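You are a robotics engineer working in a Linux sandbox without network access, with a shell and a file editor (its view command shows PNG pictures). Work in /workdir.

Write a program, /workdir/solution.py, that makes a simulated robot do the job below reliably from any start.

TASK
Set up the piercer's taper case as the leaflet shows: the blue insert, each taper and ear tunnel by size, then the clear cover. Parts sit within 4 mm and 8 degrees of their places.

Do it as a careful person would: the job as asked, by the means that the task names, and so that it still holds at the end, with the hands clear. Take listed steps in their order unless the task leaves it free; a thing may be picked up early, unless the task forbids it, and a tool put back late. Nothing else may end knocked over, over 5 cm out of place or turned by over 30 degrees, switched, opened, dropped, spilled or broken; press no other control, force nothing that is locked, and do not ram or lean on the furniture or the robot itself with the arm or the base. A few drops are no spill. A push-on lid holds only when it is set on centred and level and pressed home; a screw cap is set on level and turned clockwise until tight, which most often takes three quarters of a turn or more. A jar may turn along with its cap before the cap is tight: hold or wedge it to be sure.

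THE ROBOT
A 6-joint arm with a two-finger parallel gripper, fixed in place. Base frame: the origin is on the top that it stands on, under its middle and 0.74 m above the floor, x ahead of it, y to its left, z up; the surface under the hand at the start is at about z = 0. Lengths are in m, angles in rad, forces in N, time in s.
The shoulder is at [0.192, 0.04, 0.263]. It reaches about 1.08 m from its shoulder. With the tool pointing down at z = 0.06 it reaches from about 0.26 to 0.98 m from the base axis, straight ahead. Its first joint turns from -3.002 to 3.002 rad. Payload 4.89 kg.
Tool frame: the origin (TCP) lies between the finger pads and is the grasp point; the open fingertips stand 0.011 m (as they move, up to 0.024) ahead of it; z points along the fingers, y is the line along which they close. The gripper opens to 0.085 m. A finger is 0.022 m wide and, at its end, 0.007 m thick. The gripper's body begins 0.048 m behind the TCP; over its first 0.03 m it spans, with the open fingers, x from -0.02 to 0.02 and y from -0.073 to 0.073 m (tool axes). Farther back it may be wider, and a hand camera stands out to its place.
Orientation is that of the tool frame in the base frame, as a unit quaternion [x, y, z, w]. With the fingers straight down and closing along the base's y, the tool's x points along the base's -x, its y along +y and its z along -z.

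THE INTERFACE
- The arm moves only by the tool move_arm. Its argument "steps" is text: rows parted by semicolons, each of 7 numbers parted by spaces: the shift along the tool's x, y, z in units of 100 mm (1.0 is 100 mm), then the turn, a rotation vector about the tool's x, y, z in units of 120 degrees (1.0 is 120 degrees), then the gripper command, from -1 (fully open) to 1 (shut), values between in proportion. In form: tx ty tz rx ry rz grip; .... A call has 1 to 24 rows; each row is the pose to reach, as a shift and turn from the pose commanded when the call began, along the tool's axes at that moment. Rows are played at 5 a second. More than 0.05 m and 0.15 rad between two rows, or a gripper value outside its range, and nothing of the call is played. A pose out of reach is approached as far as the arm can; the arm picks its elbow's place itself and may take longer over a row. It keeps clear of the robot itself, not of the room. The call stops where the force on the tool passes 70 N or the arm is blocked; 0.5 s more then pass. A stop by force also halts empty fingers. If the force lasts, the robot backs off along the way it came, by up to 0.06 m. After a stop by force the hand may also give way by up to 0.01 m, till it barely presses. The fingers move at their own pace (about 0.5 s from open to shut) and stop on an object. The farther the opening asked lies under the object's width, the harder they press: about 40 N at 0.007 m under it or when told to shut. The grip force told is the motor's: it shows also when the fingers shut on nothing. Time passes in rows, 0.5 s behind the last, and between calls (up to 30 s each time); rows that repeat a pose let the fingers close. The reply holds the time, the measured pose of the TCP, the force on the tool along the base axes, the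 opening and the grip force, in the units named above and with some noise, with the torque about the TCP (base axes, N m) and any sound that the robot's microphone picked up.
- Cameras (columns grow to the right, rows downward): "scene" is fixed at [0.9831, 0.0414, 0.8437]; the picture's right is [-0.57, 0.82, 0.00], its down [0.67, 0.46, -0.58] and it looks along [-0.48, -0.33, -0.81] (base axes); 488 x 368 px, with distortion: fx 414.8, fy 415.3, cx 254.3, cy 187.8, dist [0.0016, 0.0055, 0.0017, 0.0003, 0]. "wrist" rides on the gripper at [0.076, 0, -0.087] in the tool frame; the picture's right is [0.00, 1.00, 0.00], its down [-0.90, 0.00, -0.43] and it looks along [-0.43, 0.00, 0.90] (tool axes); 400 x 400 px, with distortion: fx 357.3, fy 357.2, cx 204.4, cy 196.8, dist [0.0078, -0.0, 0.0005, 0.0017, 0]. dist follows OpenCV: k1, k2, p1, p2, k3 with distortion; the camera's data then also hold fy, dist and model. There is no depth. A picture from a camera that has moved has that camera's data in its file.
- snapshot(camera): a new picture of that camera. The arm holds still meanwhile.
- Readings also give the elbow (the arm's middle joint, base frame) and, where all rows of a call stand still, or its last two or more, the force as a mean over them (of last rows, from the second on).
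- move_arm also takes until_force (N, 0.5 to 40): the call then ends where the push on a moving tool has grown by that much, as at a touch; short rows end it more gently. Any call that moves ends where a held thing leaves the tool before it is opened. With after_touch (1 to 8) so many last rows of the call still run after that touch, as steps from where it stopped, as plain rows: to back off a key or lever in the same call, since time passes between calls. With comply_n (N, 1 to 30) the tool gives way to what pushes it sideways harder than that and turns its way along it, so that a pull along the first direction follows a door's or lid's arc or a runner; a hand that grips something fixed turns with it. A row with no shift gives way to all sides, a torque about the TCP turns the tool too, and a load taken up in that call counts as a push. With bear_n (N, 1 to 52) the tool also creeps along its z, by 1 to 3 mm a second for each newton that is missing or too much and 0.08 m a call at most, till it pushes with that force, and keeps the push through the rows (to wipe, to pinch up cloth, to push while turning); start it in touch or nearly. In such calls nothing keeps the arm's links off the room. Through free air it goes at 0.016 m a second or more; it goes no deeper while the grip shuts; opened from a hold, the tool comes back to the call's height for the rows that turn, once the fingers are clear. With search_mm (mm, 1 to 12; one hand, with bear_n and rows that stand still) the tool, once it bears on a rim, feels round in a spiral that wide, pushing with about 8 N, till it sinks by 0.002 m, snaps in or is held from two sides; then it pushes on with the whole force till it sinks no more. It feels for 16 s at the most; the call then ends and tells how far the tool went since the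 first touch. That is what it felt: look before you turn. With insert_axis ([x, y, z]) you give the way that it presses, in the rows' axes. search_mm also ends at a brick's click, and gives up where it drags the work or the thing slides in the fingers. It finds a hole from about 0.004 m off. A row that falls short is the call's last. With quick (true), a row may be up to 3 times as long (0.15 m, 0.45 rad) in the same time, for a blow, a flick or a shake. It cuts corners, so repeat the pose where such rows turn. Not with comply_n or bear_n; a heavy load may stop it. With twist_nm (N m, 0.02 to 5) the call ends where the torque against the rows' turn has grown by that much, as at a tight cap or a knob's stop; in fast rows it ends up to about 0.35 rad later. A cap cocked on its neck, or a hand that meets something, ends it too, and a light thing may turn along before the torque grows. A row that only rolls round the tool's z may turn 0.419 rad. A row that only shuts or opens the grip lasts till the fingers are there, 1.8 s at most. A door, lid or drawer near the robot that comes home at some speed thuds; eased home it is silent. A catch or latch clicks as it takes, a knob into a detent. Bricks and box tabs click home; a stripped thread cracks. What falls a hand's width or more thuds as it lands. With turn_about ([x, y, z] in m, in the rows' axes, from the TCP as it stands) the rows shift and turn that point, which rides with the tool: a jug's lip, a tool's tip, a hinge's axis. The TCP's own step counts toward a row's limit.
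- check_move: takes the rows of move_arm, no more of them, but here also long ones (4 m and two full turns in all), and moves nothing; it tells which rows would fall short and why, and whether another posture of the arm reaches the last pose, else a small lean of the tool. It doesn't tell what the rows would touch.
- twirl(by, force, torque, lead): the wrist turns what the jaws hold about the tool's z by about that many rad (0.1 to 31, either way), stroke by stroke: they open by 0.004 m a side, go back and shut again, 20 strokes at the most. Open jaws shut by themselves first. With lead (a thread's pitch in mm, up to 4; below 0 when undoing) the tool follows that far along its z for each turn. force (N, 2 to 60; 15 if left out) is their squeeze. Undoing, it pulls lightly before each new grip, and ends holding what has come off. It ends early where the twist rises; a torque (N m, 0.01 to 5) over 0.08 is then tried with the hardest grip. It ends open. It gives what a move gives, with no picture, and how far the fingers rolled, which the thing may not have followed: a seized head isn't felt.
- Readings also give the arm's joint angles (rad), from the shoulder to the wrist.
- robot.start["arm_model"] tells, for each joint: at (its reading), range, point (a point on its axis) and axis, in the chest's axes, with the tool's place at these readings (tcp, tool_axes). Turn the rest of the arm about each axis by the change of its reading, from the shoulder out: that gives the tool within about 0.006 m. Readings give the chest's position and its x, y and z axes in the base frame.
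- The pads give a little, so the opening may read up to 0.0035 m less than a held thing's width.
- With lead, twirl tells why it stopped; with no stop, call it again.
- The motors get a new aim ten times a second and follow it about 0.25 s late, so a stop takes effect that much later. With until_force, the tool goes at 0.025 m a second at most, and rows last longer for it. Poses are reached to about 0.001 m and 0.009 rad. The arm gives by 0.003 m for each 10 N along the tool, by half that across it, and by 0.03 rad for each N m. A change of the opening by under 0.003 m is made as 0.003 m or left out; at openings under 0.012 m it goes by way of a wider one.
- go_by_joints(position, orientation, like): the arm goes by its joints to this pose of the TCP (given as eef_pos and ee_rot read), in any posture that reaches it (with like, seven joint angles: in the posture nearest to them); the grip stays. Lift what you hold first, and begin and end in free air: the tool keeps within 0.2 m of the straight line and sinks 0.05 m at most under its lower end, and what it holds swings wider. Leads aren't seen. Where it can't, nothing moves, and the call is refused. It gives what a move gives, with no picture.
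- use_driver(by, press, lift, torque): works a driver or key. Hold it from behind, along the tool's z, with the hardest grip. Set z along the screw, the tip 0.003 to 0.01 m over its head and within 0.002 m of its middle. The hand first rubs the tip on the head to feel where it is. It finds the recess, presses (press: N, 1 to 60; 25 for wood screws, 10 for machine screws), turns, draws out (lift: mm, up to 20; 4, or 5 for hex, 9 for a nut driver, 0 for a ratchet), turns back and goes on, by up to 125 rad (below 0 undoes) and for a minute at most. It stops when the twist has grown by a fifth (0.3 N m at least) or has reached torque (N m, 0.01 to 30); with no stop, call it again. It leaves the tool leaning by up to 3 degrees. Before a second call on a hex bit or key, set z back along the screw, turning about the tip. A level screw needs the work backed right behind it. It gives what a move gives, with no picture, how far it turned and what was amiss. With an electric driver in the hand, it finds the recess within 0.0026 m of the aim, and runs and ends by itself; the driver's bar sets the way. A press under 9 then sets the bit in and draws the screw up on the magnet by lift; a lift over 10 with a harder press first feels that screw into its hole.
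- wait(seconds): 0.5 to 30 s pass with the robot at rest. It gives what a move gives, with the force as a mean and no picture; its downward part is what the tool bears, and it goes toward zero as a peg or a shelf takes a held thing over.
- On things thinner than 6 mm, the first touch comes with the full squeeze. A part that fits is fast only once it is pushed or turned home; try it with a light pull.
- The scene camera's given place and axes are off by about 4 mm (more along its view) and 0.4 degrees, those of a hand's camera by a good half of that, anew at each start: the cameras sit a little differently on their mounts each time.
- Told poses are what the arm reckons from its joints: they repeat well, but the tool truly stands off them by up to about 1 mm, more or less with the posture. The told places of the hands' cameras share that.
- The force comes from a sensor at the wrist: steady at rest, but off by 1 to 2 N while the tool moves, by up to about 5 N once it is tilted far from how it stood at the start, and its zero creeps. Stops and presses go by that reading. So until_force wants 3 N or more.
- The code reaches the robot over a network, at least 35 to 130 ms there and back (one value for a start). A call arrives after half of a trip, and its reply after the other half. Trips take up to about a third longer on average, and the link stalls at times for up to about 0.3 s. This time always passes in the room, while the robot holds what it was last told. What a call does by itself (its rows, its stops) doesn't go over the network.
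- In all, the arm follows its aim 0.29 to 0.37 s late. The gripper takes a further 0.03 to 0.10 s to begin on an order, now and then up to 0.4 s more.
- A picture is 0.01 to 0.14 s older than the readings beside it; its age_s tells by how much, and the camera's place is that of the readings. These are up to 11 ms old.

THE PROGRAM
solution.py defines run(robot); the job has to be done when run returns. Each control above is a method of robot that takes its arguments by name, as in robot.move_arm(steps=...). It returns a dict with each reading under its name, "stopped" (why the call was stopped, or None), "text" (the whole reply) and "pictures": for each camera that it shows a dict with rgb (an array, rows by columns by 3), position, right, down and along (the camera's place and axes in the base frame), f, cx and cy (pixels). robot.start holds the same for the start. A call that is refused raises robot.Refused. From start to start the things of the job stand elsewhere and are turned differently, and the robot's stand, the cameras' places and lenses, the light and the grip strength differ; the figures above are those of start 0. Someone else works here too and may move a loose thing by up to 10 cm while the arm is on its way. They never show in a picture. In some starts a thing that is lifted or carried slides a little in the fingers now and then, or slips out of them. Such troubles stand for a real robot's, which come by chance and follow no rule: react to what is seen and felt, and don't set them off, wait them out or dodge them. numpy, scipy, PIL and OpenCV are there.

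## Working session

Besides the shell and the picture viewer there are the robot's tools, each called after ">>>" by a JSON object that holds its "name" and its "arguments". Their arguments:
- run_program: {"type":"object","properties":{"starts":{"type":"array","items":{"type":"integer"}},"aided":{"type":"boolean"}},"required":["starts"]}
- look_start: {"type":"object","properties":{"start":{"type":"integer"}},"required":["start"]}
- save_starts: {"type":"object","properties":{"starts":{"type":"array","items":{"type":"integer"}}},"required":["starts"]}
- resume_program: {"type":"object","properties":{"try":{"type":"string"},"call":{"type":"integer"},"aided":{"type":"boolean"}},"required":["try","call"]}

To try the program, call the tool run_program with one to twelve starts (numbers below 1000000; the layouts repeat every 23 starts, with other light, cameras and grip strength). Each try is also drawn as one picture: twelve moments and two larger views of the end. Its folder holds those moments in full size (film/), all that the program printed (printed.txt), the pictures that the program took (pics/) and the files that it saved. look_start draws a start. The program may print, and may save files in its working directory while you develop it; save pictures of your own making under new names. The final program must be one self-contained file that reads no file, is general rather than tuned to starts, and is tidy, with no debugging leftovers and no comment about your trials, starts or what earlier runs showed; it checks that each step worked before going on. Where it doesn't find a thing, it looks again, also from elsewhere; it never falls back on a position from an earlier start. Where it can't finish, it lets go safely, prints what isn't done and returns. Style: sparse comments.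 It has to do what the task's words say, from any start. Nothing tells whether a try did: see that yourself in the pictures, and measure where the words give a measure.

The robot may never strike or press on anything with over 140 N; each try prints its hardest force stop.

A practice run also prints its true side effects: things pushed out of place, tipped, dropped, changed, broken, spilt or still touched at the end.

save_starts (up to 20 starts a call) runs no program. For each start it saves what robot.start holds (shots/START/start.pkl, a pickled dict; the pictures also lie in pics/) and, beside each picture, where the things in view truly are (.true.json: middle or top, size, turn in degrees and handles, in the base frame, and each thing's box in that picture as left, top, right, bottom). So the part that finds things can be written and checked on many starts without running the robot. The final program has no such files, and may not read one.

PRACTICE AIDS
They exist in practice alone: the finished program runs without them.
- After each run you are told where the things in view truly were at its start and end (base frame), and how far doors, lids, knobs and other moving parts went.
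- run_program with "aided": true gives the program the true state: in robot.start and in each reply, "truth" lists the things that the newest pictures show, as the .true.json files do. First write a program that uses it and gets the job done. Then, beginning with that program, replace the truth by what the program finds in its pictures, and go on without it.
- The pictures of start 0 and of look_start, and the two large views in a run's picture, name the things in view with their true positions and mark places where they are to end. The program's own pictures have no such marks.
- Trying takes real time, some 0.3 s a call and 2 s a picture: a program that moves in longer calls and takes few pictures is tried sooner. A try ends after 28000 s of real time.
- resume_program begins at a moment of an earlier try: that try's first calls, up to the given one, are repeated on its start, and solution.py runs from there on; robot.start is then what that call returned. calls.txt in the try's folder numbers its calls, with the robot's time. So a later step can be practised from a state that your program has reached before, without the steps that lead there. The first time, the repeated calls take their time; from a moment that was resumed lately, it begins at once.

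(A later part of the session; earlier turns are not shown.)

>>> {"name": "run_program", "arguments": {"starts": [1012,1013,1014,1015,1016,1017,1018,1019,1020,1021,1022,1023], "aided": false}}

```text
start 1012: the program ran to its end; ended at 1282 s after 703 calls; force stops 0; side effects: none; picture: runs/052_start1012/film.png
truly, at the start (base frame, m): taper case middle [0.568, -0.205, 0.007], turned 174.0 degrees; taper insert middle [0.553, -0.331, 0.008], turned 173.0 degrees; taper middle [0.826, -0.278, 0.041], turned 180.0 degrees; ear tunnel middle [0.316, -0.253, 0.014], turned 177.0 degrees; taper middle [0.77, -0.336, 0.042], turned 180.0 degrees; ear tunnel middle [0.391, -0.222, 0.014], turned 112.0 degrees; taper middle [0.882, -0.336, 0.044], turned 180.0 degrees; taper middle [0.882, -0.278, 0.045], turned 180.0 degrees; ear tunnel middle [0.253, -0.284, 0.011], turned -114.0 degrees; taper middle [0.826, -0.336, 0.047], turned 180.0 degrees; ear tunnel middle [0.398, -0.136, 0.008], turned -43.0 degrees; taper middle [0.607, -0.085, 0.042], turned 74.0 degrees; ear tunnel middle [0.431, -0.056, 0.008], turned -114.0 degrees; case cover middle [0.269, -0.367, 0.058], turned 179.0 degrees
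truly, at the end (base frame, m): taper case middle [0.566, -0.205, 0.007], turned 174.0 degrees; taper insert middle [0.564, -0.227, 0.012], turned 174.0 degrees; taper middle [0.652, -0.236, 0.039], turned 128.0 degrees; ear tunnel middle [0.655, -0.19, 0.012], turned 171.0 degrees; taper middle [0.62, -0.233, 0.04], turned -52.0 degrees; ear tunnel middle [0.624, -0.187, 0.012], turned 82.0 degrees; taper middle [0.586, -0.23, 0.042], turned -51.0 degrees; ear tunnel middle [0.59, -0.183, 0.012], turned 46.0 degrees; taper middle [0.551, -0.227, 0.043], turned -97.0 degrees; ear tunnel middle [0.556, -0.181, 0.012], turned 30.0 degrees; taper middle [0.515, -0.222, 0.045], turned -97.0 degrees; ear tunnel middle [0.52, -0.176, 0.012], turned -23.0 degrees; taper middle [0.478, -0.219, 0.046], turned 158.0 degrees; ear tunnel middle [0.483, -0.172, 0.012], turned -86.0 degrees; case cover middle [0.567, -0.205, 0.062], turned 174.0 degrees; drying rack middle [0.826, -0.307, 0.009], turned 180.0 degrees
The case is set up.

start 1013: the program ran to its end; ended at 1468 s after 769 calls; force stops 0; side effects: none; picture: runs/052_start1013/film.png
truly, at the start (base frame, m): taper case middle [0.609, -0.06, 0.007], turned 108.0 degrees; taper insert middle [0.621, -0.285, 0.008], turned -169.0 degrees; taper middle [0.812, -0.139, 0.041], turned -179.0 degrees; ear tunnel middle [0.342, -0.169, 0.014], turned -160.0 degrees; taper middle [0.758, -0.199, 0.042], turned -179.0 degrees; ear tunnel middle [0.419, -0.096, 0.007], turned 103.0 degrees; taper middle [0.87, -0.196, 0.044], turned -179.0 degrees; ear tunnel middle [0.282, -0.166, 0.014], turned 156.0 degrees; taper middle [0.868, -0.138, 0.045], turned -179.0 degrees; ear tunnel middle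 [0.313, -0.227, 0.009], turned -168.0 degrees; taper middle [0.814, -0.197, 0.047], turned -179.0 degrees; ear tunnel middle [0.422, -0.175, 0.011], turned -67.0 degrees; taper middle [0.742, -0.052, 0.042], turned -178.0 degrees; ear tunnel middle [0.417, 0.065, 0.008], turned 105.0 degrees; case cover middle [0.333, -0.328, 0.058], turned 166.0 degrees; drip board middle [0.332, -0.144, 0.003], turned -160.0 degrees
truly, at the end (base frame, m): taper case middle [0.607, -0.057, 0.007], turned 109.0 degrees; taper insert middle [0.587, -0.064, 0.012], turned 109.0 degrees; taper middle [0.616, -0.147, 0.039], turned 66.0 degrees; ear tunnel middle [0.658, -0.133, 0.012], turned -158.0 degrees; taper middle [0.604, -0.117, 0.04], turned -84.0 degrees; ear tunnel middle [0.648, -0.102, 0.012], turned -116.0 degrees; taper middle [0.594, -0.085, 0.042], turned 65.0 degrees; ear tunnel middle [0.637, -0.07, 0.012], turned -110.0 degrees; taper middle [0.583, -0.052, 0.043], turned -85.0 degrees; ear tunnel middle [0.626, -0.037, 0.012], turned -61.0 degrees; taper middle [0.572, -0.018, 0.045], turned -83.0 degrees; ear tunnel middle [0.614, -0.003, 0.012], turned -35.0 degrees; taper middle [0.559, 0.017, 0.046], turned -84.0 degrees; ear tunnel middle [0.603, 0.032, 0.012], turned 144.0 degrees; case cover middle [0.606, -0.056, 0.062], turned 108.0 degrees; drying rack middle [0.813, -0.168, 0.009], turned -179.0 degrees
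The case is set up.

start 1014: the program ran to its end; ended at 1265 s after 672 calls; force stops 0; side effects: none; picture: runs/052_start1014/film.png
truly, at the start (base frame, m): taper case middle [0.692, -0.198, 0.007], turned -180.0 degrees; taper insert middle [0.721, -0.336, 0.008], turned 177.0 degrees; taper middle [0.935, -0.232, 0.041], turned -144.0 degrees; ear tunnel middle [0.439, -0.244, 0.014], turned 179.0 degrees; taper middle [0.925, -0.312, 0.042], turned -144.0 degrees; ear tunnel middle [0.494, -0.191, 0.014], turned 179.0 degrees; taper middle [1.015, -0.245, 0.044], turned -144.0 degrees; ear tunnel middle [0.435, -0.034, 0.008], turned 42.0 degrees; taper middle [0.98, -0.198, 0.045], turned -144.0 degrees; ear tunnel middle [0.379, -0.216, 0.014], turned -53.0 degrees; taper middle [0.97, -0.278, 0.047], turned -144.0 degrees; ear tunnel middle [0.493, -0.245, 0.014], turned 179.0 degrees; taper middle [0.896, -0.019, 0.042], turned -28.0 degrees; ear tunnel middle [0.575, -0.016, 0.008], turned 169.0 degrees; case cover middle [0.383, -0.376, 0.058], turned 160.0 degrees; drip board middle [0.44, -0.217, 0.003], turned 179.0 degrees
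truly, at the end (base frame, m): taper case middle [0.688, -0.198, 0.007], turned -180.0 degrees; taper insert middle [0.689, -0.221, 0.012], turned 180.0 degrees; taper middle [0.777, -0.221, 0.039], turned -53.0 degrees; ear tunnel middle [0.776, -0.174, 0.012], turned 179.0 degrees; taper middle [0.745, -0.22, 0.04], turned 7.0 degrees; ear tunnel middle [0.745, -0.175, 0.012], turned 149.0 degrees; taper middle [0.711, -0.221, 0.042], turned -83.0 degrees; ear tunnel middle [0.71, -0.174, 0.012], turned 68.0 degrees; taper middle [0.676, -0.221, 0.043], turned -99.0 degrees; ear tunnel middle [0.676, -0.174, 0.012], turned -27.0 degrees; taper middle [0.64, -0.221, 0.045], turned -114.0 degrees; ear tunnel middle [0.64, -0.174, 0.012], turned 179.0 degrees; taper middle [0.603, -0.221, 0.046], turned 62.0 degrees; ear tunnel middle [0.603, -0.174, 0.012], turned -156.0 degrees; case cover middle [0.688, -0.198, 0.062], turned 180.0 degrees; drying rack middle [0.953, -0.255, 0.009], turned -144.0 degrees
The case is set up.

start 1015: the program ran to its end; ended at 1483 s after 759 calls; force stops 0; side effects: none; picture: runs/052_start1015/film.png
truly, at the start (base frame, m): taper case middle [0.705, -0.11, 0.007], turned 43.0 degrees; taper insert middle [0.723, -0.286, 0.008], turned -4.0 degrees; taper middle [0.96, -0.187, 0.041], turned 165.0 degrees; ear tunnel middle [0.409, -0.244, 0.014], turned 101.0 degrees; taper middle [0.891, -0.229, 0.042], turned 165.0 degrees; ear tunnel middle [0.529, -0.124, 0.008], turned 74.0 degrees; taper middle [0.999, -0.258, 0.044], turned 165.0 degrees; ear tunnel middle [0.463, 0.027, 0.008], turned -24.0 degrees; taper middle [1.014, -0.202, 0.045], turned 165.0 degrees; ear tunnel middle [0.322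, -0.226, 0.008], turned -177.0 degrees; taper middle [0.945, -0.244, 0.047], turned 165.0 degrees; ear tunnel middle [0.498, -0.231, 0.014], turned -83.0 degrees; taper middle [0.896, -0.096, 0.042], turned -83.0 degrees; ear tunnel middle [0.419, -0.177, 0.014], turned 136.0 degrees; case cover middle [0.425, -0.39, 0.058], turned 162.0 degrees; twine reel middle [0.34, -0.56, 0.03], turned 130.0 degrees
truly, at the end (base frame, m): taper case middle [0.703, -0.111, 0.007], turned 43.0 degrees; taper insert middle [0.689, -0.096, 0.012], turned 43.0 degrees; taper middle [0.625, -0.155, 0.039], turned 178.0 degrees; ear tunnel middle [0.655, -0.189, 0.012], turned -81.0 degrees; taper middle [0.648, -0.134, 0.04], turned 73.0 degrees; ear tunnel middle [0.679, -0.167, 0.012], turned -92.0 degrees; taper middle [0.673, -0.111, 0.042], turned 28.0 degrees; ear tunnel middle [0.704, -0.144, 0.012], turned -97.0 degrees; taper middle [0.698, -0.087, 0.043], turned 73.0 degrees; ear tunnel middle [0.73, -0.12, 0.012], turned 125.0 degrees; taper middle [0.724, -0.063, 0.045], turned 73.0 degrees; ear tunnel middle [0.756, -0.095, 0.012], turned -124.0 degrees; taper middle [0.752, -0.037, 0.046], turned -175.0 degrees; ear tunnel middle [0.783, -0.07, 0.012], turned 160.0 degrees; case cover middle [0.702, -0.112, 0.062], turned -137.0 degrees; drying rack middle [0.952, -0.216, 0.009], turned 165.0 degrees
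Trying again, as the 12 mm ear tunnel is no longer where it was.
The case is set up.

start 1016: the program ran to its end; ended at 1419 s after 779 calls; force stops 0; side effects: none; picture: runs/052_start1016/film.png
truly, at the start (base frame, m): taper case middle [0.695, -0.147, 0.007], turned 91.0 degrees; taper insert middle [0.717, -0.351, 0.008], turned -24.0 degrees; taper middle [0.936, -0.112, 0.041], turned -156.0 degrees; ear tunnel middle [0.446, -0.303, 0.008], turned -1.0 degrees; taper middle [0.908, -0.188, 0.042], turned -156.0 degrees; ear tunnel middle [0.517, -0.188, 0.014], turned 80.0 degrees; taper middle [1.011, -0.142, 0.044], turned -156.0 degrees; ear tunnel middle [0.416, -0.096, 0.014], turned 112.0 degrees; taper middle [0.987, -0.089, 0.045], turned -156.0 degrees; ear tunnel middle [0.351, -0.292, 0.008], turned 68.0 degrees; taper middle [0.959, -0.165, 0.047], turned -156.0 degrees; ear tunnel middle [0.517, -0.312, 0.008], turned -42.0 degrees; taper middle [0.885, -0.135, 0.048], turned -156.0 degrees; ear tunnel middle [0.467, -0.128, 0.014], turned -19.0 degrees; case cover middle [0.425, -0.406, 0.058], turned 0.0 degrees; drip board middle [0.443, -0.159, 0.003], turned 152.0 degrees
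truly, at the end (base frame, m): taper case middle [0.695, -0.15, 0.007], turned 91.0 degrees; taper insert middle [0.673, -0.15, 0.012], turned 91.0 degrees; taper middle [0.674, -0.238, 0.039], turned 129.0 degrees; ear tunnel middle [0.719, -0.238, 0.012], turned -106.0 degrees; taper middle [0.673, -0.206, 0.04], turned 129.0 degrees; ear tunnel middle [0.72, -0.205, 0.012], turned 79.0 degrees; taper middle [0.674, -0.172, 0.042], turned 84.0 degrees; ear tunnel middle [0.719, -0.171, 0.012], turned 172.0 degrees; taper middle [0.673, -0.138, 0.043], turned 115.0 degrees; ear tunnel middle [0.719, -0.137, 0.012], turned 35.0 degrees; taper middle [0.673, -0.102, 0.045], turned -65.0 degrees; ear tunnel middle [0.718, -0.101, 0.012], turned -115.0 degrees; taper middle [0.672, -0.064, 0.046], turned 115.0 degrees; ear tunnel middle [0.717, -0.063, 0.012], turned 144.0 degrees; case cover middle [0.695, -0.151, 0.062], turned -89.0 degrees; leaflet middle [0.797, -0.534, 0.133], turned -178.0 degrees
Trying again, as the load slipped.
Trying again, as the load slipped.
The case is set up.

start 1017: the program ran to its end; ended at 1497 s after 782 calls; force stops 0; side effects: none; picture: runs/052_start1017/film.png
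truly, at the start (base frame, m): taper case middle [0.604, -0.132, 0.007], turned 139.0 degrees; taper insert middle [0.603, -0.327, 0.008], turned 178.0 degrees; taper middle [0.851, -0.229, 0.041], turned -172.0 degrees; ear tunnel middle [0.311, -0.252, 0.014], turned 28.0 degrees; taper middle [0.803, -0.294, 0.042], turned -172.0 degrees; ear tunnel middle [0.441, -0.134, 0.008], turned 66.0 degrees; taper middle [0.914, -0.279, 0.044], turned -172.0 degrees; ear tunnel middle [0.309, -0.049, 0.008], turned -150.0 degrees; taper middle [0.906, -0.222, 0.045], turned -172.0 degrees; ear tunnel middle [0.235, -0.254, 0.009], turned -97.0 degrees; taper middle [0.858, -0.287, 0.047], turned -172.0 degrees; ear tunnel middle [0.422, -0.248, 0.011], turned -98.0 degrees; taper middle [0.824, -0.084, 0.042], turned 50.0 degrees; ear tunnel middle [0.365, -0.135, 0.008], turned 180.0 degrees; case cover middle [0.326, -0.379, 0.058], turned 11.0 degrees; twine reel middle [0.24, -0.56, 0.03], turned 130.0 degrees
truly, at the end (base frame, m): taper case middle [0.604, -0.132, 0.007], turned 139.0 degrees; taper insert middle [0.59, -0.149, 0.012], turned 139.0 degrees; taper middle [0.657, -0.207, 0.039], turned 101.0 degrees; ear tunnel middle [0.686, -0.172, 0.012], turned 77.0 degrees; taper middle [0.632, -0.185, 0.04], turned 102.0 degrees; ear tunnel middle [0.662, -0.151, 0.012], turned 46.0 degrees; taper middle [0.607, -0.163, 0.042], turned 104.0 degrees; ear tunnel middle [0.636, -0.128, 0.012], turned -115.0 degrees; taper middle [0.58, -0.14, 0.043], turned 101.0 degrees; ear tunnel middle [0.611, -0.106, 0.012], turned 47.0 degrees; taper middle [0.554, -0.116, 0.045], turned -78.0 degrees; ear tunnel middle [0.583, -0.081, 0.012], turned 133.0 degrees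; taper middle [0.525, -0.092, 0.046], turned 144.0 degrees; ear tunnel middle [0.555, -0.057, 0.012], turned -134.0 degrees; case cover middle [0.604, -0.132, 0.062], turned -41.0 degrees; drying rack middle [0.854, -0.258, 0.009], turned -173.0 degrees
Trying again, as the 10 mm ear tunnel is no longer where it was.
The case is set up.

start 1018: the program ran to its end; ended at 1422 s after 748 calls; force stops 0; side effects: none; picture: runs/052_start1018/film.png
truly, at the start (base frame, m): taper case middle [0.6, -0.157, 0.007], turned -180.0 degrees; taper insert middle [0.613, -0.279, 0.008], turned -164.0 degrees; taper middle [0.887, -0.202, 0.041], turned 163.0 degrees; ear tunnel middle [0.334, -0.169, 0.014], turned 121.0 degrees; taper middle [0.816, -0.24, 0.042], turned 163.0 degrees; ear tunnel middle [0.509, -0.032, 0.008], turned -129.0 degrees; taper middle [0.923, -0.274, 0.044], turned 163.0 degrees; ear tunnel middle [0.193, -0.171, 0.008], turned 60.0 degrees; taper middle [0.94, -0.218, 0.045], turned 163.0 degrees; ear tunnel middle [0.299, -0.184, 0.014], turned -142.0 degrees; taper middle [0.87, -0.257, 0.047], turned 163.0 degrees; ear tunnel middle [0.409, -0.191, 0.012], turned -4.0 degrees; taper middle [0.771, 0.019, 0.042], turned -79.0 degrees; ear tunnel middle [0.374, -0.103, 0.014], turned -62.0 degrees; case cover middle [0.278, -0.35, 0.058], turned -5.0 degrees; twine reel middle [0.24, -0.51, 0.03], turned 130.0 degrees
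truly, at the end (base frame, m): taper case middle [0.597, -0.158, 0.007], turned -180.0 degrees; taper insert middle [0.598, -0.179, 0.012], turned 180.0 degrees; taper middle [0.686, -0.18, 0.039], turned -138.0 degrees; ear tunnel middle [0.685, -0.134, 0.012], turned 18.0 degrees; taper middle [0.653, -0.18, 0.04], turned -138.0 degrees; ear tunnel middle [0.654, -0.134, 0.012], turned -128.0 degrees; taper middle [0.62, -0.18, 0.042], turned -137.0 degrees; ear tunnel middle [0.62, -0.134, 0.012], turned -137.0 degrees; taper middle [0.585, -0.179, 0.043], turned -108.0 degrees; ear tunnel middle [0.585, -0.134, 0.012], turned -144.0 degrees; taper middle [0.549, -0.179, 0.045], turned -107.0 degrees; ear tunnel middle [0.549, -0.134, 0.012], turned 10.0 degrees; taper middle [0.512, -0.18, 0.046], turned 11.0 degrees; ear tunnel middle [0.511, -0.134, 0.012], turned -48.0 degrees; case cover middle [0.597, -0.158, 0.062], turned 0.0 degrees; drying rack middle [0.878, -0.229, 0.009], turned 163.0 degrees
Trying again, as something is in the way.
Trying again, as the load slipped.
The case is set up.

start 1019: the program ran to its end; ended at 1293 s after 714 calls; force stops 0; side effects: none; picture: runs/052_start1019/film.png
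truly, at the start (base frame, m): taper case middle [0.659, -0.144, 0.007], turned -49.0 degrees; taper insert middle [0.667, -0.345, 0.008], turned 2.0 degrees; taper middle [0.915, -0.226, 0.041], turned -173.0 degrees; ear tunnel middle [0.385, -0.217, 0.014], turned 179.0 degrees; taper middle [0.867, -0.291, 0.042], turned -173.0 degrees; ear tunnel middle [0.525, -0.311, 0.008], turned 129.0 degrees; taper middle [0.978, -0.277, 0.044], turned -173.0 degrees; ear tunnel middle [0.375, -0.08, 0.008], turned 87.0 degrees; taper middle [0.971, -0.219, 0.045], turned -173.0 degrees; ear tunnel middle [0.343, -0.225, 0.014], turned 66.0 degrees; taper middle [0.922, -0.284, 0.047], turned -173.0 degrees; ear tunnel middle [0.425, -0.25, 0.012], turned 36.0 degrees; taper middle [0.881, -0.123, 0.042], turned -75.0 degrees; ear tunnel middle [0.397, -0.128, 0.011], turned 34.0 degrees; case cover middle [0.359, -0.372, 0.058], turned -165.0 degrees; drip board middle [0.386, -0.19, 0.003], turned 179.0 degrees
truly, at the end (base frame, m): taper case middle [0.661, -0.145, 0.007], turned -49.0 degrees; taper insert middle [0.678, -0.131, 0.012], turned -49.0 degrees; taper middle [0.619, -0.065, 0.039], turned -85.0 degrees; ear tunnel middle [0.585, -0.094, 0.012], turned 177.0 degrees; taper middle [0.64, -0.089, 0.04], turned -86.0 degrees; ear tunnel middle [0.606, -0.119, 0.012], turned 125.0 degrees; taper middle [0.663, -0.115, 0.042], turned -72.0 degrees; ear tunnel middle [0.628, -0.144, 0.012], turned 54.0 degrees; taper middle [0.687, -0.141, 0.043], turned -71.0 degrees; ear tunnel middle [0.651, -0.17, 0.012], turned 33.0 degrees; taper middle [0.71, -0.168, 0.045], turned -86.0 degrees; ear tunnel middle [0.675, -0.197, 0.012], turned 150.0 degrees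; taper middle [0.735, -0.196, 0.046], turned 10.0 degrees; ear tunnel middle [0.699, -0.225, 0.012], turned -160.0 degrees; case cover middle [0.662, -0.146, 0.062], turned 131.0 degrees; drying rack middle [0.919, -0.255, 0.009], turned -173.0 degrees
Trying again, as the 18 mm ear tunnel is no longer where it was.
The case is set up.

start 1020: the program ran to its end; ended at 1307 s after 719 calls; force stops 0; side effects: none; picture: runs/052_start1020/film.png
truly, at the start (base frame, m): taper case middle [0.664, -0.157, 0.007], turned 85.0 degrees; taper insert middle [0.7, -0.325, 0.008], turned -180.0 degrees; taper middle [0.962, -0.177, 0.041], turned 170.0 degrees; ear tunnel middle [0.46, -0.228, 0.014], turned -180.0 degrees; taper middle [0.897, -0.225, 0.042], turned 170.0 degrees; ear tunnel middle [0.536, -0.084, 0.008], turned 117.0 degrees; taper middle [1.007, -0.244, 0.044], turned 170.0 degrees; ear tunnel middle [0.363, -0.209, 0.008], turned 97.0 degrees; taper middle [1.017, -0.187, 0.045], turned 170.0 degrees; ear tunnel middle [0.348, -0.16, 0.008], turned -119.0 degrees; taper middle [0.952, -0.235, 0.047], turned 170.0 degrees; ear tunnel middle [0.514, -0.228, 0.014], turned -180.0 degrees; taper middle [0.813, -0.135, 0.042], turned -102.0 degrees; ear tunnel middle [0.487, -0.025, 0.008], turned -84.0 degrees; case cover middle [0.439, -0.393, 0.058], turned 157.0 degrees; twine reel middle [0.34, -0.56, 0.03], turned 130.0 degrees
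truly, at the end (base frame, m): taper case middle [0.663, -0.152, 0.007], turned 85.0 degrees; taper insert middle [0.642, -0.151, 0.012], turned 85.0 degrees; taper middle [0.634, -0.239, 0.039], turned 45.0 degrees; ear tunnel middle [0.679, -0.243, 0.012], turned -5.0 degrees; taper middle [0.637, -0.206, 0.04], turned -106.0 degrees; ear tunnel middle [0.683, -0.21, 0.012], turned 112.0 degrees; taper middle [0.64, -0.172, 0.042], turned 59.0 degrees; ear tunnel middle [0.685, -0.177, 0.012], turned 1.0 degrees; taper middle [0.643, -0.138, 0.043], turned 119.0 degrees; ear tunnel middle [0.689, -0.142, 0.012], turned -123.0 degrees; taper middle [0.646, -0.102, 0.045], turned 137.0 degrees; ear tunnel middle [0.692, -0.106, 0.012], turned -160.0 degrees; taper middle [0.65, -0.065, 0.046], turned 163.0 degrees; ear tunnel middle [0.695, -0.069, 0.012], turned -43.0 degrees; case cover middle [0.663, -0.152, 0.062], turned 84.0 degrees; drip board middle [0.46, -0.201, 0.003], turned -180.0 degrees
The case is set up.

start 1021: the program ran to its end; ended at 1563 s after 772 calls; force stops 0; side effects: none; picture: runs/052_start1021/film.png
truly, at the start (base frame, m): taper case middle [0.643, -0.198, 0.007], turned 62.0 degrees; taper insert middle [0.657, -0.39, 0.008], turned -173.0 degrees; taper middle [0.889, -0.219, 0.041], turned 160.0 degrees; ear tunnel middle [0.389, -0.227, 0.014], turned 178.0 degrees; taper middle [0.816, -0.254, 0.042], turned 160.0 degrees; ear tunnel middle [0.522, -0.01, 0.008], turned -101.0 degrees; taper middle [0.921, -0.293, 0.044], turned 160.0 degrees; ear tunnel middle [0.344, -0.166, 0.014], turned -172.0 degrees; taper middle [0.941, -0.239, 0.045], turned 160.0 degrees; ear tunnel middle [0.335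, -0.226, 0.014], turned 178.0 degrees; taper middle [0.869, -0.273, 0.047], turned 160.0 degrees; ear tunnel middle [0.468, -0.211, 0.014], turned 172.0 degrees; taper middle [0.886, -0.105, 0.011], turned 163.0 degrees; ear tunnel middle [0.472, -0.015, 0.008], turned 83.0 degrees; case cover middle [0.366, -0.362, 0.058], turned 168.0 degrees; twine reel middle [0.18, -0.57, 0.03], turned 90.0 degrees
truly, at the end (base frame, m): taper case middle [0.641, -0.198, 0.007], turned 62.0 degrees; taper insert middle [0.623, -0.189, 0.012], turned 62.0 degrees; taper middle [0.582, -0.266, 0.039], turned 29.0 degrees; ear tunnel middle [0.621, -0.287, 0.012], turned -15.0 degrees; taper middle [0.596, -0.237, 0.04], turned 72.0 degrees; ear tunnel middle [0.637, -0.259, 0.012], turned -157.0 degrees; taper middle [0.611, -0.208, 0.042], turned -153.0 degrees; ear tunnel middle [0.653, -0.229, 0.012], turned 159.0 degrees; taper middle [0.629, -0.177, 0.043], turned -126.0 degrees; ear tunnel middle [0.669, -0.198, 0.012], turned -170.0 degrees; taper middle [0.645, -0.145, 0.045], turned -123.0 degrees; ear tunnel middle [0.685, -0.166, 0.012], turned 149.0 degrees; taper middle [0.662, -0.112, 0.046], turned -40.0 degrees; ear tunnel middle [0.703, -0.134, 0.012], turned 89.0 degrees; case cover middle [0.642, -0.2, 0.062], turned -118.0 degrees; leaflet middle [0.721, -0.538, 0.133], turned -180.0 degrees
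The case is set up.

start 1022: the program ran to its end; ended at 1345 s after 697 calls; force stops 0; side effects: none; picture: runs/052_start1022/film.png
truly, at the start (base frame, m): taper case middle [0.637, -0.08, 0.007], turned -65.0 degrees; taper insert middle [0.568, -0.263, 0.008], turned 2.0 degrees; taper middle [0.871, -0.17, 0.041], turned 171.0 degrees; ear tunnel middle [0.348, -0.156, 0.014], turned 108.0 degrees; taper middle [0.807, -0.219, 0.042], turned 171.0 degrees; ear tunnel middle [0.46, -0.011, 0.008], turned 144.0 degrees; taper middle [0.917, -0.236, 0.044], turned 171.0 degrees; ear tunnel middle [0.332, -0.053, 0.008], turned 117.0 degrees; taper middle [0.926, -0.179, 0.045], turned 171.0 degrees; ear tunnel middle [0.306, -0.178, 0.014], turned -180.0 degrees; taper middle [0.862, -0.228, 0.047], turned 171.0 degrees; ear tunnel middle [0.414, -0.178, 0.014], turned -180.0 degrees; taper middle [0.841, -0.08, 0.042], turned 30.0 degrees; ear tunnel middle [0.391, -0.056, 0.008], turned -178.0 degrees; case cover middle [0.293, -0.284, 0.058], turned -174.0 degrees; drip board middle [0.36, -0.151, 0.003], turned -180.0 degrees
truly, at the end (base frame, m): taper case middle [0.638, -0.081, 0.007], turned -65.0 degrees; taper insert middle [0.659, -0.072, 0.012], turned -65.0 degrees; taper middle [0.622, 0.007, 0.039], turned -103.0 degrees; ear tunnel middle [0.579, -0.012, 0.012], turned 113.0 degrees; taper middle [0.636, -0.022, 0.04], turned 76.0 degrees; ear tunnel middle [0.593, -0.04, 0.012], turned 108.0 degrees; taper middle [0.65, -0.053, 0.042], turned -104.0 degrees; ear tunnel middle [0.607, -0.071, 0.012], turned 96.0 degrees; taper middle [0.665, -0.084, 0.043], turned 77.0 degrees; ear tunnel middle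 [0.622, -0.103, 0.012], turned -81.0 degrees; taper middle [0.679, -0.117, 0.045], turned -104.0 degrees; ear tunnel middle [0.637, -0.136, 0.012], turned 148.0 degrees; taper middle [0.695, -0.151, 0.046], turned 115.0 degrees; ear tunnel middle [0.653, -0.169, 0.012], turned -150.0 degrees; case cover middle [0.638, -0.082, 0.062], turned 115.0 degrees; drying rack middle [0.866, -0.199, 0.009], turned 171.0 degrees
Trying again, as the load slipped.
The case is set up.

start 1023: the program ran to its end; ended at 1197 s after 653 calls; force stops 0; side effects: none; picture: runs/052_start1023/film.png
truly, at the start (base frame, m): taper case middle [0.604, -0.103, 0.007], turned -75.0 degrees; taper insert middle [0.665, -0.356, 0.008], turned -163.0 degrees; taper middle [0.907, -0.219, 0.041], turned -154.0 degrees; ear tunnel middle [0.41, -0.228, 0.014], turned -180.0 degrees; taper middle [0.882, -0.295, 0.042], turned -154.0 degrees; ear tunnel middle [0.464, -0.174, 0.014], turned -180.0 degrees; taper middle [0.983, -0.247, 0.044], turned -154.0 degrees; ear tunnel middle [0.318, -0.059, 0.008], turned 77.0 degrees; taper middle [0.958, -0.194, 0.045], turned -154.0 degrees; ear tunnel middle [0.298, -0.185, 0.008], turned 36.0 degrees; taper middle [0.933, -0.271, 0.047], turned -154.0 degrees; ear tunnel middle [0.464, -0.228, 0.014], turned -180.0 degrees; taper middle [0.76, -0.207, 0.042], turned 82.0 degrees; ear tunnel middle [0.392, -0.106, 0.008], turned -122.0 degrees; case cover middle [0.369, -0.336, 0.058], turned -174.0 degrees; drip board middle [0.41, -0.201, 0.003], turned -180.0 degrees
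truly, at the end (base frame, m): taper case middle [0.605, -0.104, 0.007], turned -75.0 degrees; taper insert middle [0.626, -0.098, 0.012], turned -75.0 degrees; taper middle [0.603, -0.013, 0.039], turned 146.0 degrees; ear tunnel middle [0.558, -0.025, 0.012], turned 89.0 degrees; taper middle [0.611, -0.044, 0.04], turned -64.0 degrees; ear tunnel middle [0.566, -0.056, 0.012], turned 152.0 degrees; taper middle [0.621, -0.077, 0.042], turned 26.0 degrees; ear tunnel middle [0.576, -0.088, 0.012], turned 53.0 degrees; taper middle [0.629, -0.111, 0.043], turned -64.0 degrees; ear tunnel middle [0.585, -0.122, 0.012], turned 81.0 degrees; taper middle [0.639, -0.145, 0.045], turned -64.0 degrees; ear tunnel middle [0.595, -0.157, 0.012], turned 110.0 degrees; taper middle [0.649, -0.181, 0.046], turned 172.0 degrees; ear tunnel middle [0.605, -0.193, 0.012], turned -87.0 degrees; case cover middle [0.606, -0.104, 0.062], turned 105.0 degrees; drip board middle [0.41, -0.201, 0.003], turned -180.0 degrees
The case is set up.
```

```bash
cd /workdir && ls runs/052_start1016; cat > chk.py <<'E'
# rows: start | case x y yaw | insert x y yaw | 12 x (x y) taper,tunnel by size | cover x y yaw  (mm, from the run report)
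import sys,numpy as np
C=[-88,-56,-22,13,49,86]
for l in sys.stdin:
    v=list(map(float,l.split()))
    if not v: continue
    c=np.array(v[1:3]); a=np.radians(v[3]); R=np.array([[np.cos(a),-np.sin(a)],[np.sin(a),np.cos(a)]])
    off=lambda p,h:np.linalg.norm((np.array(p)-c)@R-h)
    P=np.reshape(v[7:31],(6,2,2))
    print(int(v[0]),f"insert {off(v[4:6],[0,22]):.1f} mm {abs((v[6]-v[3]+180)%360-180):.0f} deg",
      f"tapers {max(off(P[i,0],[C[i],22]) for i in range(6)):.1f}",f"tunnels {max(off(P[i,1],[C[i],-24]) for i in range(6)):.1f}",
      f"cover {off(v[31:33],[0,0]):.1f} mm {abs((v[33]-v[3]+90)%180-90):.0f} deg")
E
python3 chk.py <<'E'
1012 566 -205 174 564 -227 174 652 -236 655 -190 620 -233 624 -187 586 -230 590 -183 551 -227 556 -181 515 -222 520 -176 478 -219 483 -172 567 -205 174
1013 607 -57 109 587 -64 109 616 -147 658 -133 604 -117 648 -102 594 -85 637 -70 583 -52 626 -37 572 -18 614 -3 559 17 603 32 606 -56 108
1014 688 -198 -180 689 -221 180 777 -221 776 -174 745 -220 745 -175 711 -221 710 -174 676 -221 676 -174 640 -221 640 -174 603 -221 603 -174 688 -198 180
1015 703 -111 43 689 -96 43 625 -155 655 -189 648 -134 679 -167 673 -111 704 -144 698 -87 730 -120 724 -63 756 -95 752 -37 783 -70 702 -112 -137
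1016 695 -150 91 673 -150 91 674 -238 719 -238 673 -206 720 -205 674 -172 719 -171 673 -138 719 -137 673 -102 718 -101 672 -64 717 -63 695 -151 -89
1017 604 -132 139 590 -149 139 657 -207 686 -172 632 -185 662 -151 607 -163 636 -128 580 -140 611 -106 554 -116 583 -81 525 -92 555 -57 604 -132 -41
1018 597 -158 -180 598 -179 180 686 -180 685 -134 653 -180 654 -134 620 -180 620 -134 585 -179 585 -134 549 -179 549 -134 512 -180 511 -134 597 -158 0
1019 661 -145 -49 678 -131 -49 619 -65 585 -94 640 -89 606 -119 663 -115 628 -144 687 -141 651 -170 710 -168 675 -197 735 -196 699 -225 662 -146 131
1020 663 -152 85 642 -151 85 634 -239 679 -243 637 -206 683 -210 640 -172 685 -177 643 -138 689 -142 646 -102 692 -106 650 -65 695 -69 663 -152 84
1021 641 -198 62 623 -189 62 582 -266 621 -287 596 -237 637 -259 611 -208 653 -229 629 -177 669 -198 645 -145 685 -166 662 -112 703 -134 642 -200 -118
1022 638 -81 -65 659 -72 -65 622 7 579 -12 636 -22 593 -40 650 -53 607 -71 665 -84 622 -103 679 -117 637 -136 695 -151 653 -169 638 -82 115
1023 605 -104 -75 626 -98 -75 603 -13 558 -25 611 -44 566 -56 621 -77 576 -88 629 -111 585 -122 639 -145 595 -157 649 -181 605 -193 606 -104 105
E
```

```text
calls.txt
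film
film.png
pics
printed.txt
solution.py
1012 insert 0.3 mm 0 deg tapers 1.5 tunnels 1.3 cover 1.0 mm 0 deg
1013 insert 0.8 mm 0 deg tapers 1.8 tunnels 1.3 cover 1.4 mm 1 deg
1014 insert 1.4 mm 0 deg tapers 1.4 tunnels 1.4 cover 0.0 mm 0 deg
1015 insert 1.5 mm 0 deg tapers 1.5 tunnels 1.2 cover 1.4 mm 0 deg
1016 insert 0.4 mm 0 deg tapers 1.1 tunnels 1.6 cover 1.0 mm 0 deg
1017 insert 0.6 mm 0 deg tapers 1.5 tunnels 1.2 cover 0.0 mm 0 deg
1018 insert 1.4 mm 0 deg tapers 1.4 tunnels 1.0 cover 0.0 mm 0 deg
1019 insert 0.6 mm 0 deg tapers 1.2 tunnels 0.7 cover 1.4 mm 0 deg
1020 insert 1.3 mm 0 deg tapers 1.5 tunnels 1.3 cover 0.0 mm 1 deg
1021 insert 1.9 mm 0 deg tapers 1.8 tunnels 1.2 cover 2.2 mm 0 deg
1022 insert 1.1 mm 0 deg tapers 2.0 tunnels 0.6 cover 1.0 mm 0 deg
1023 insert 0.4 mm 0 deg tapers 0.8 tunnels 1.3 cover 1.0 mm 0 deg
```

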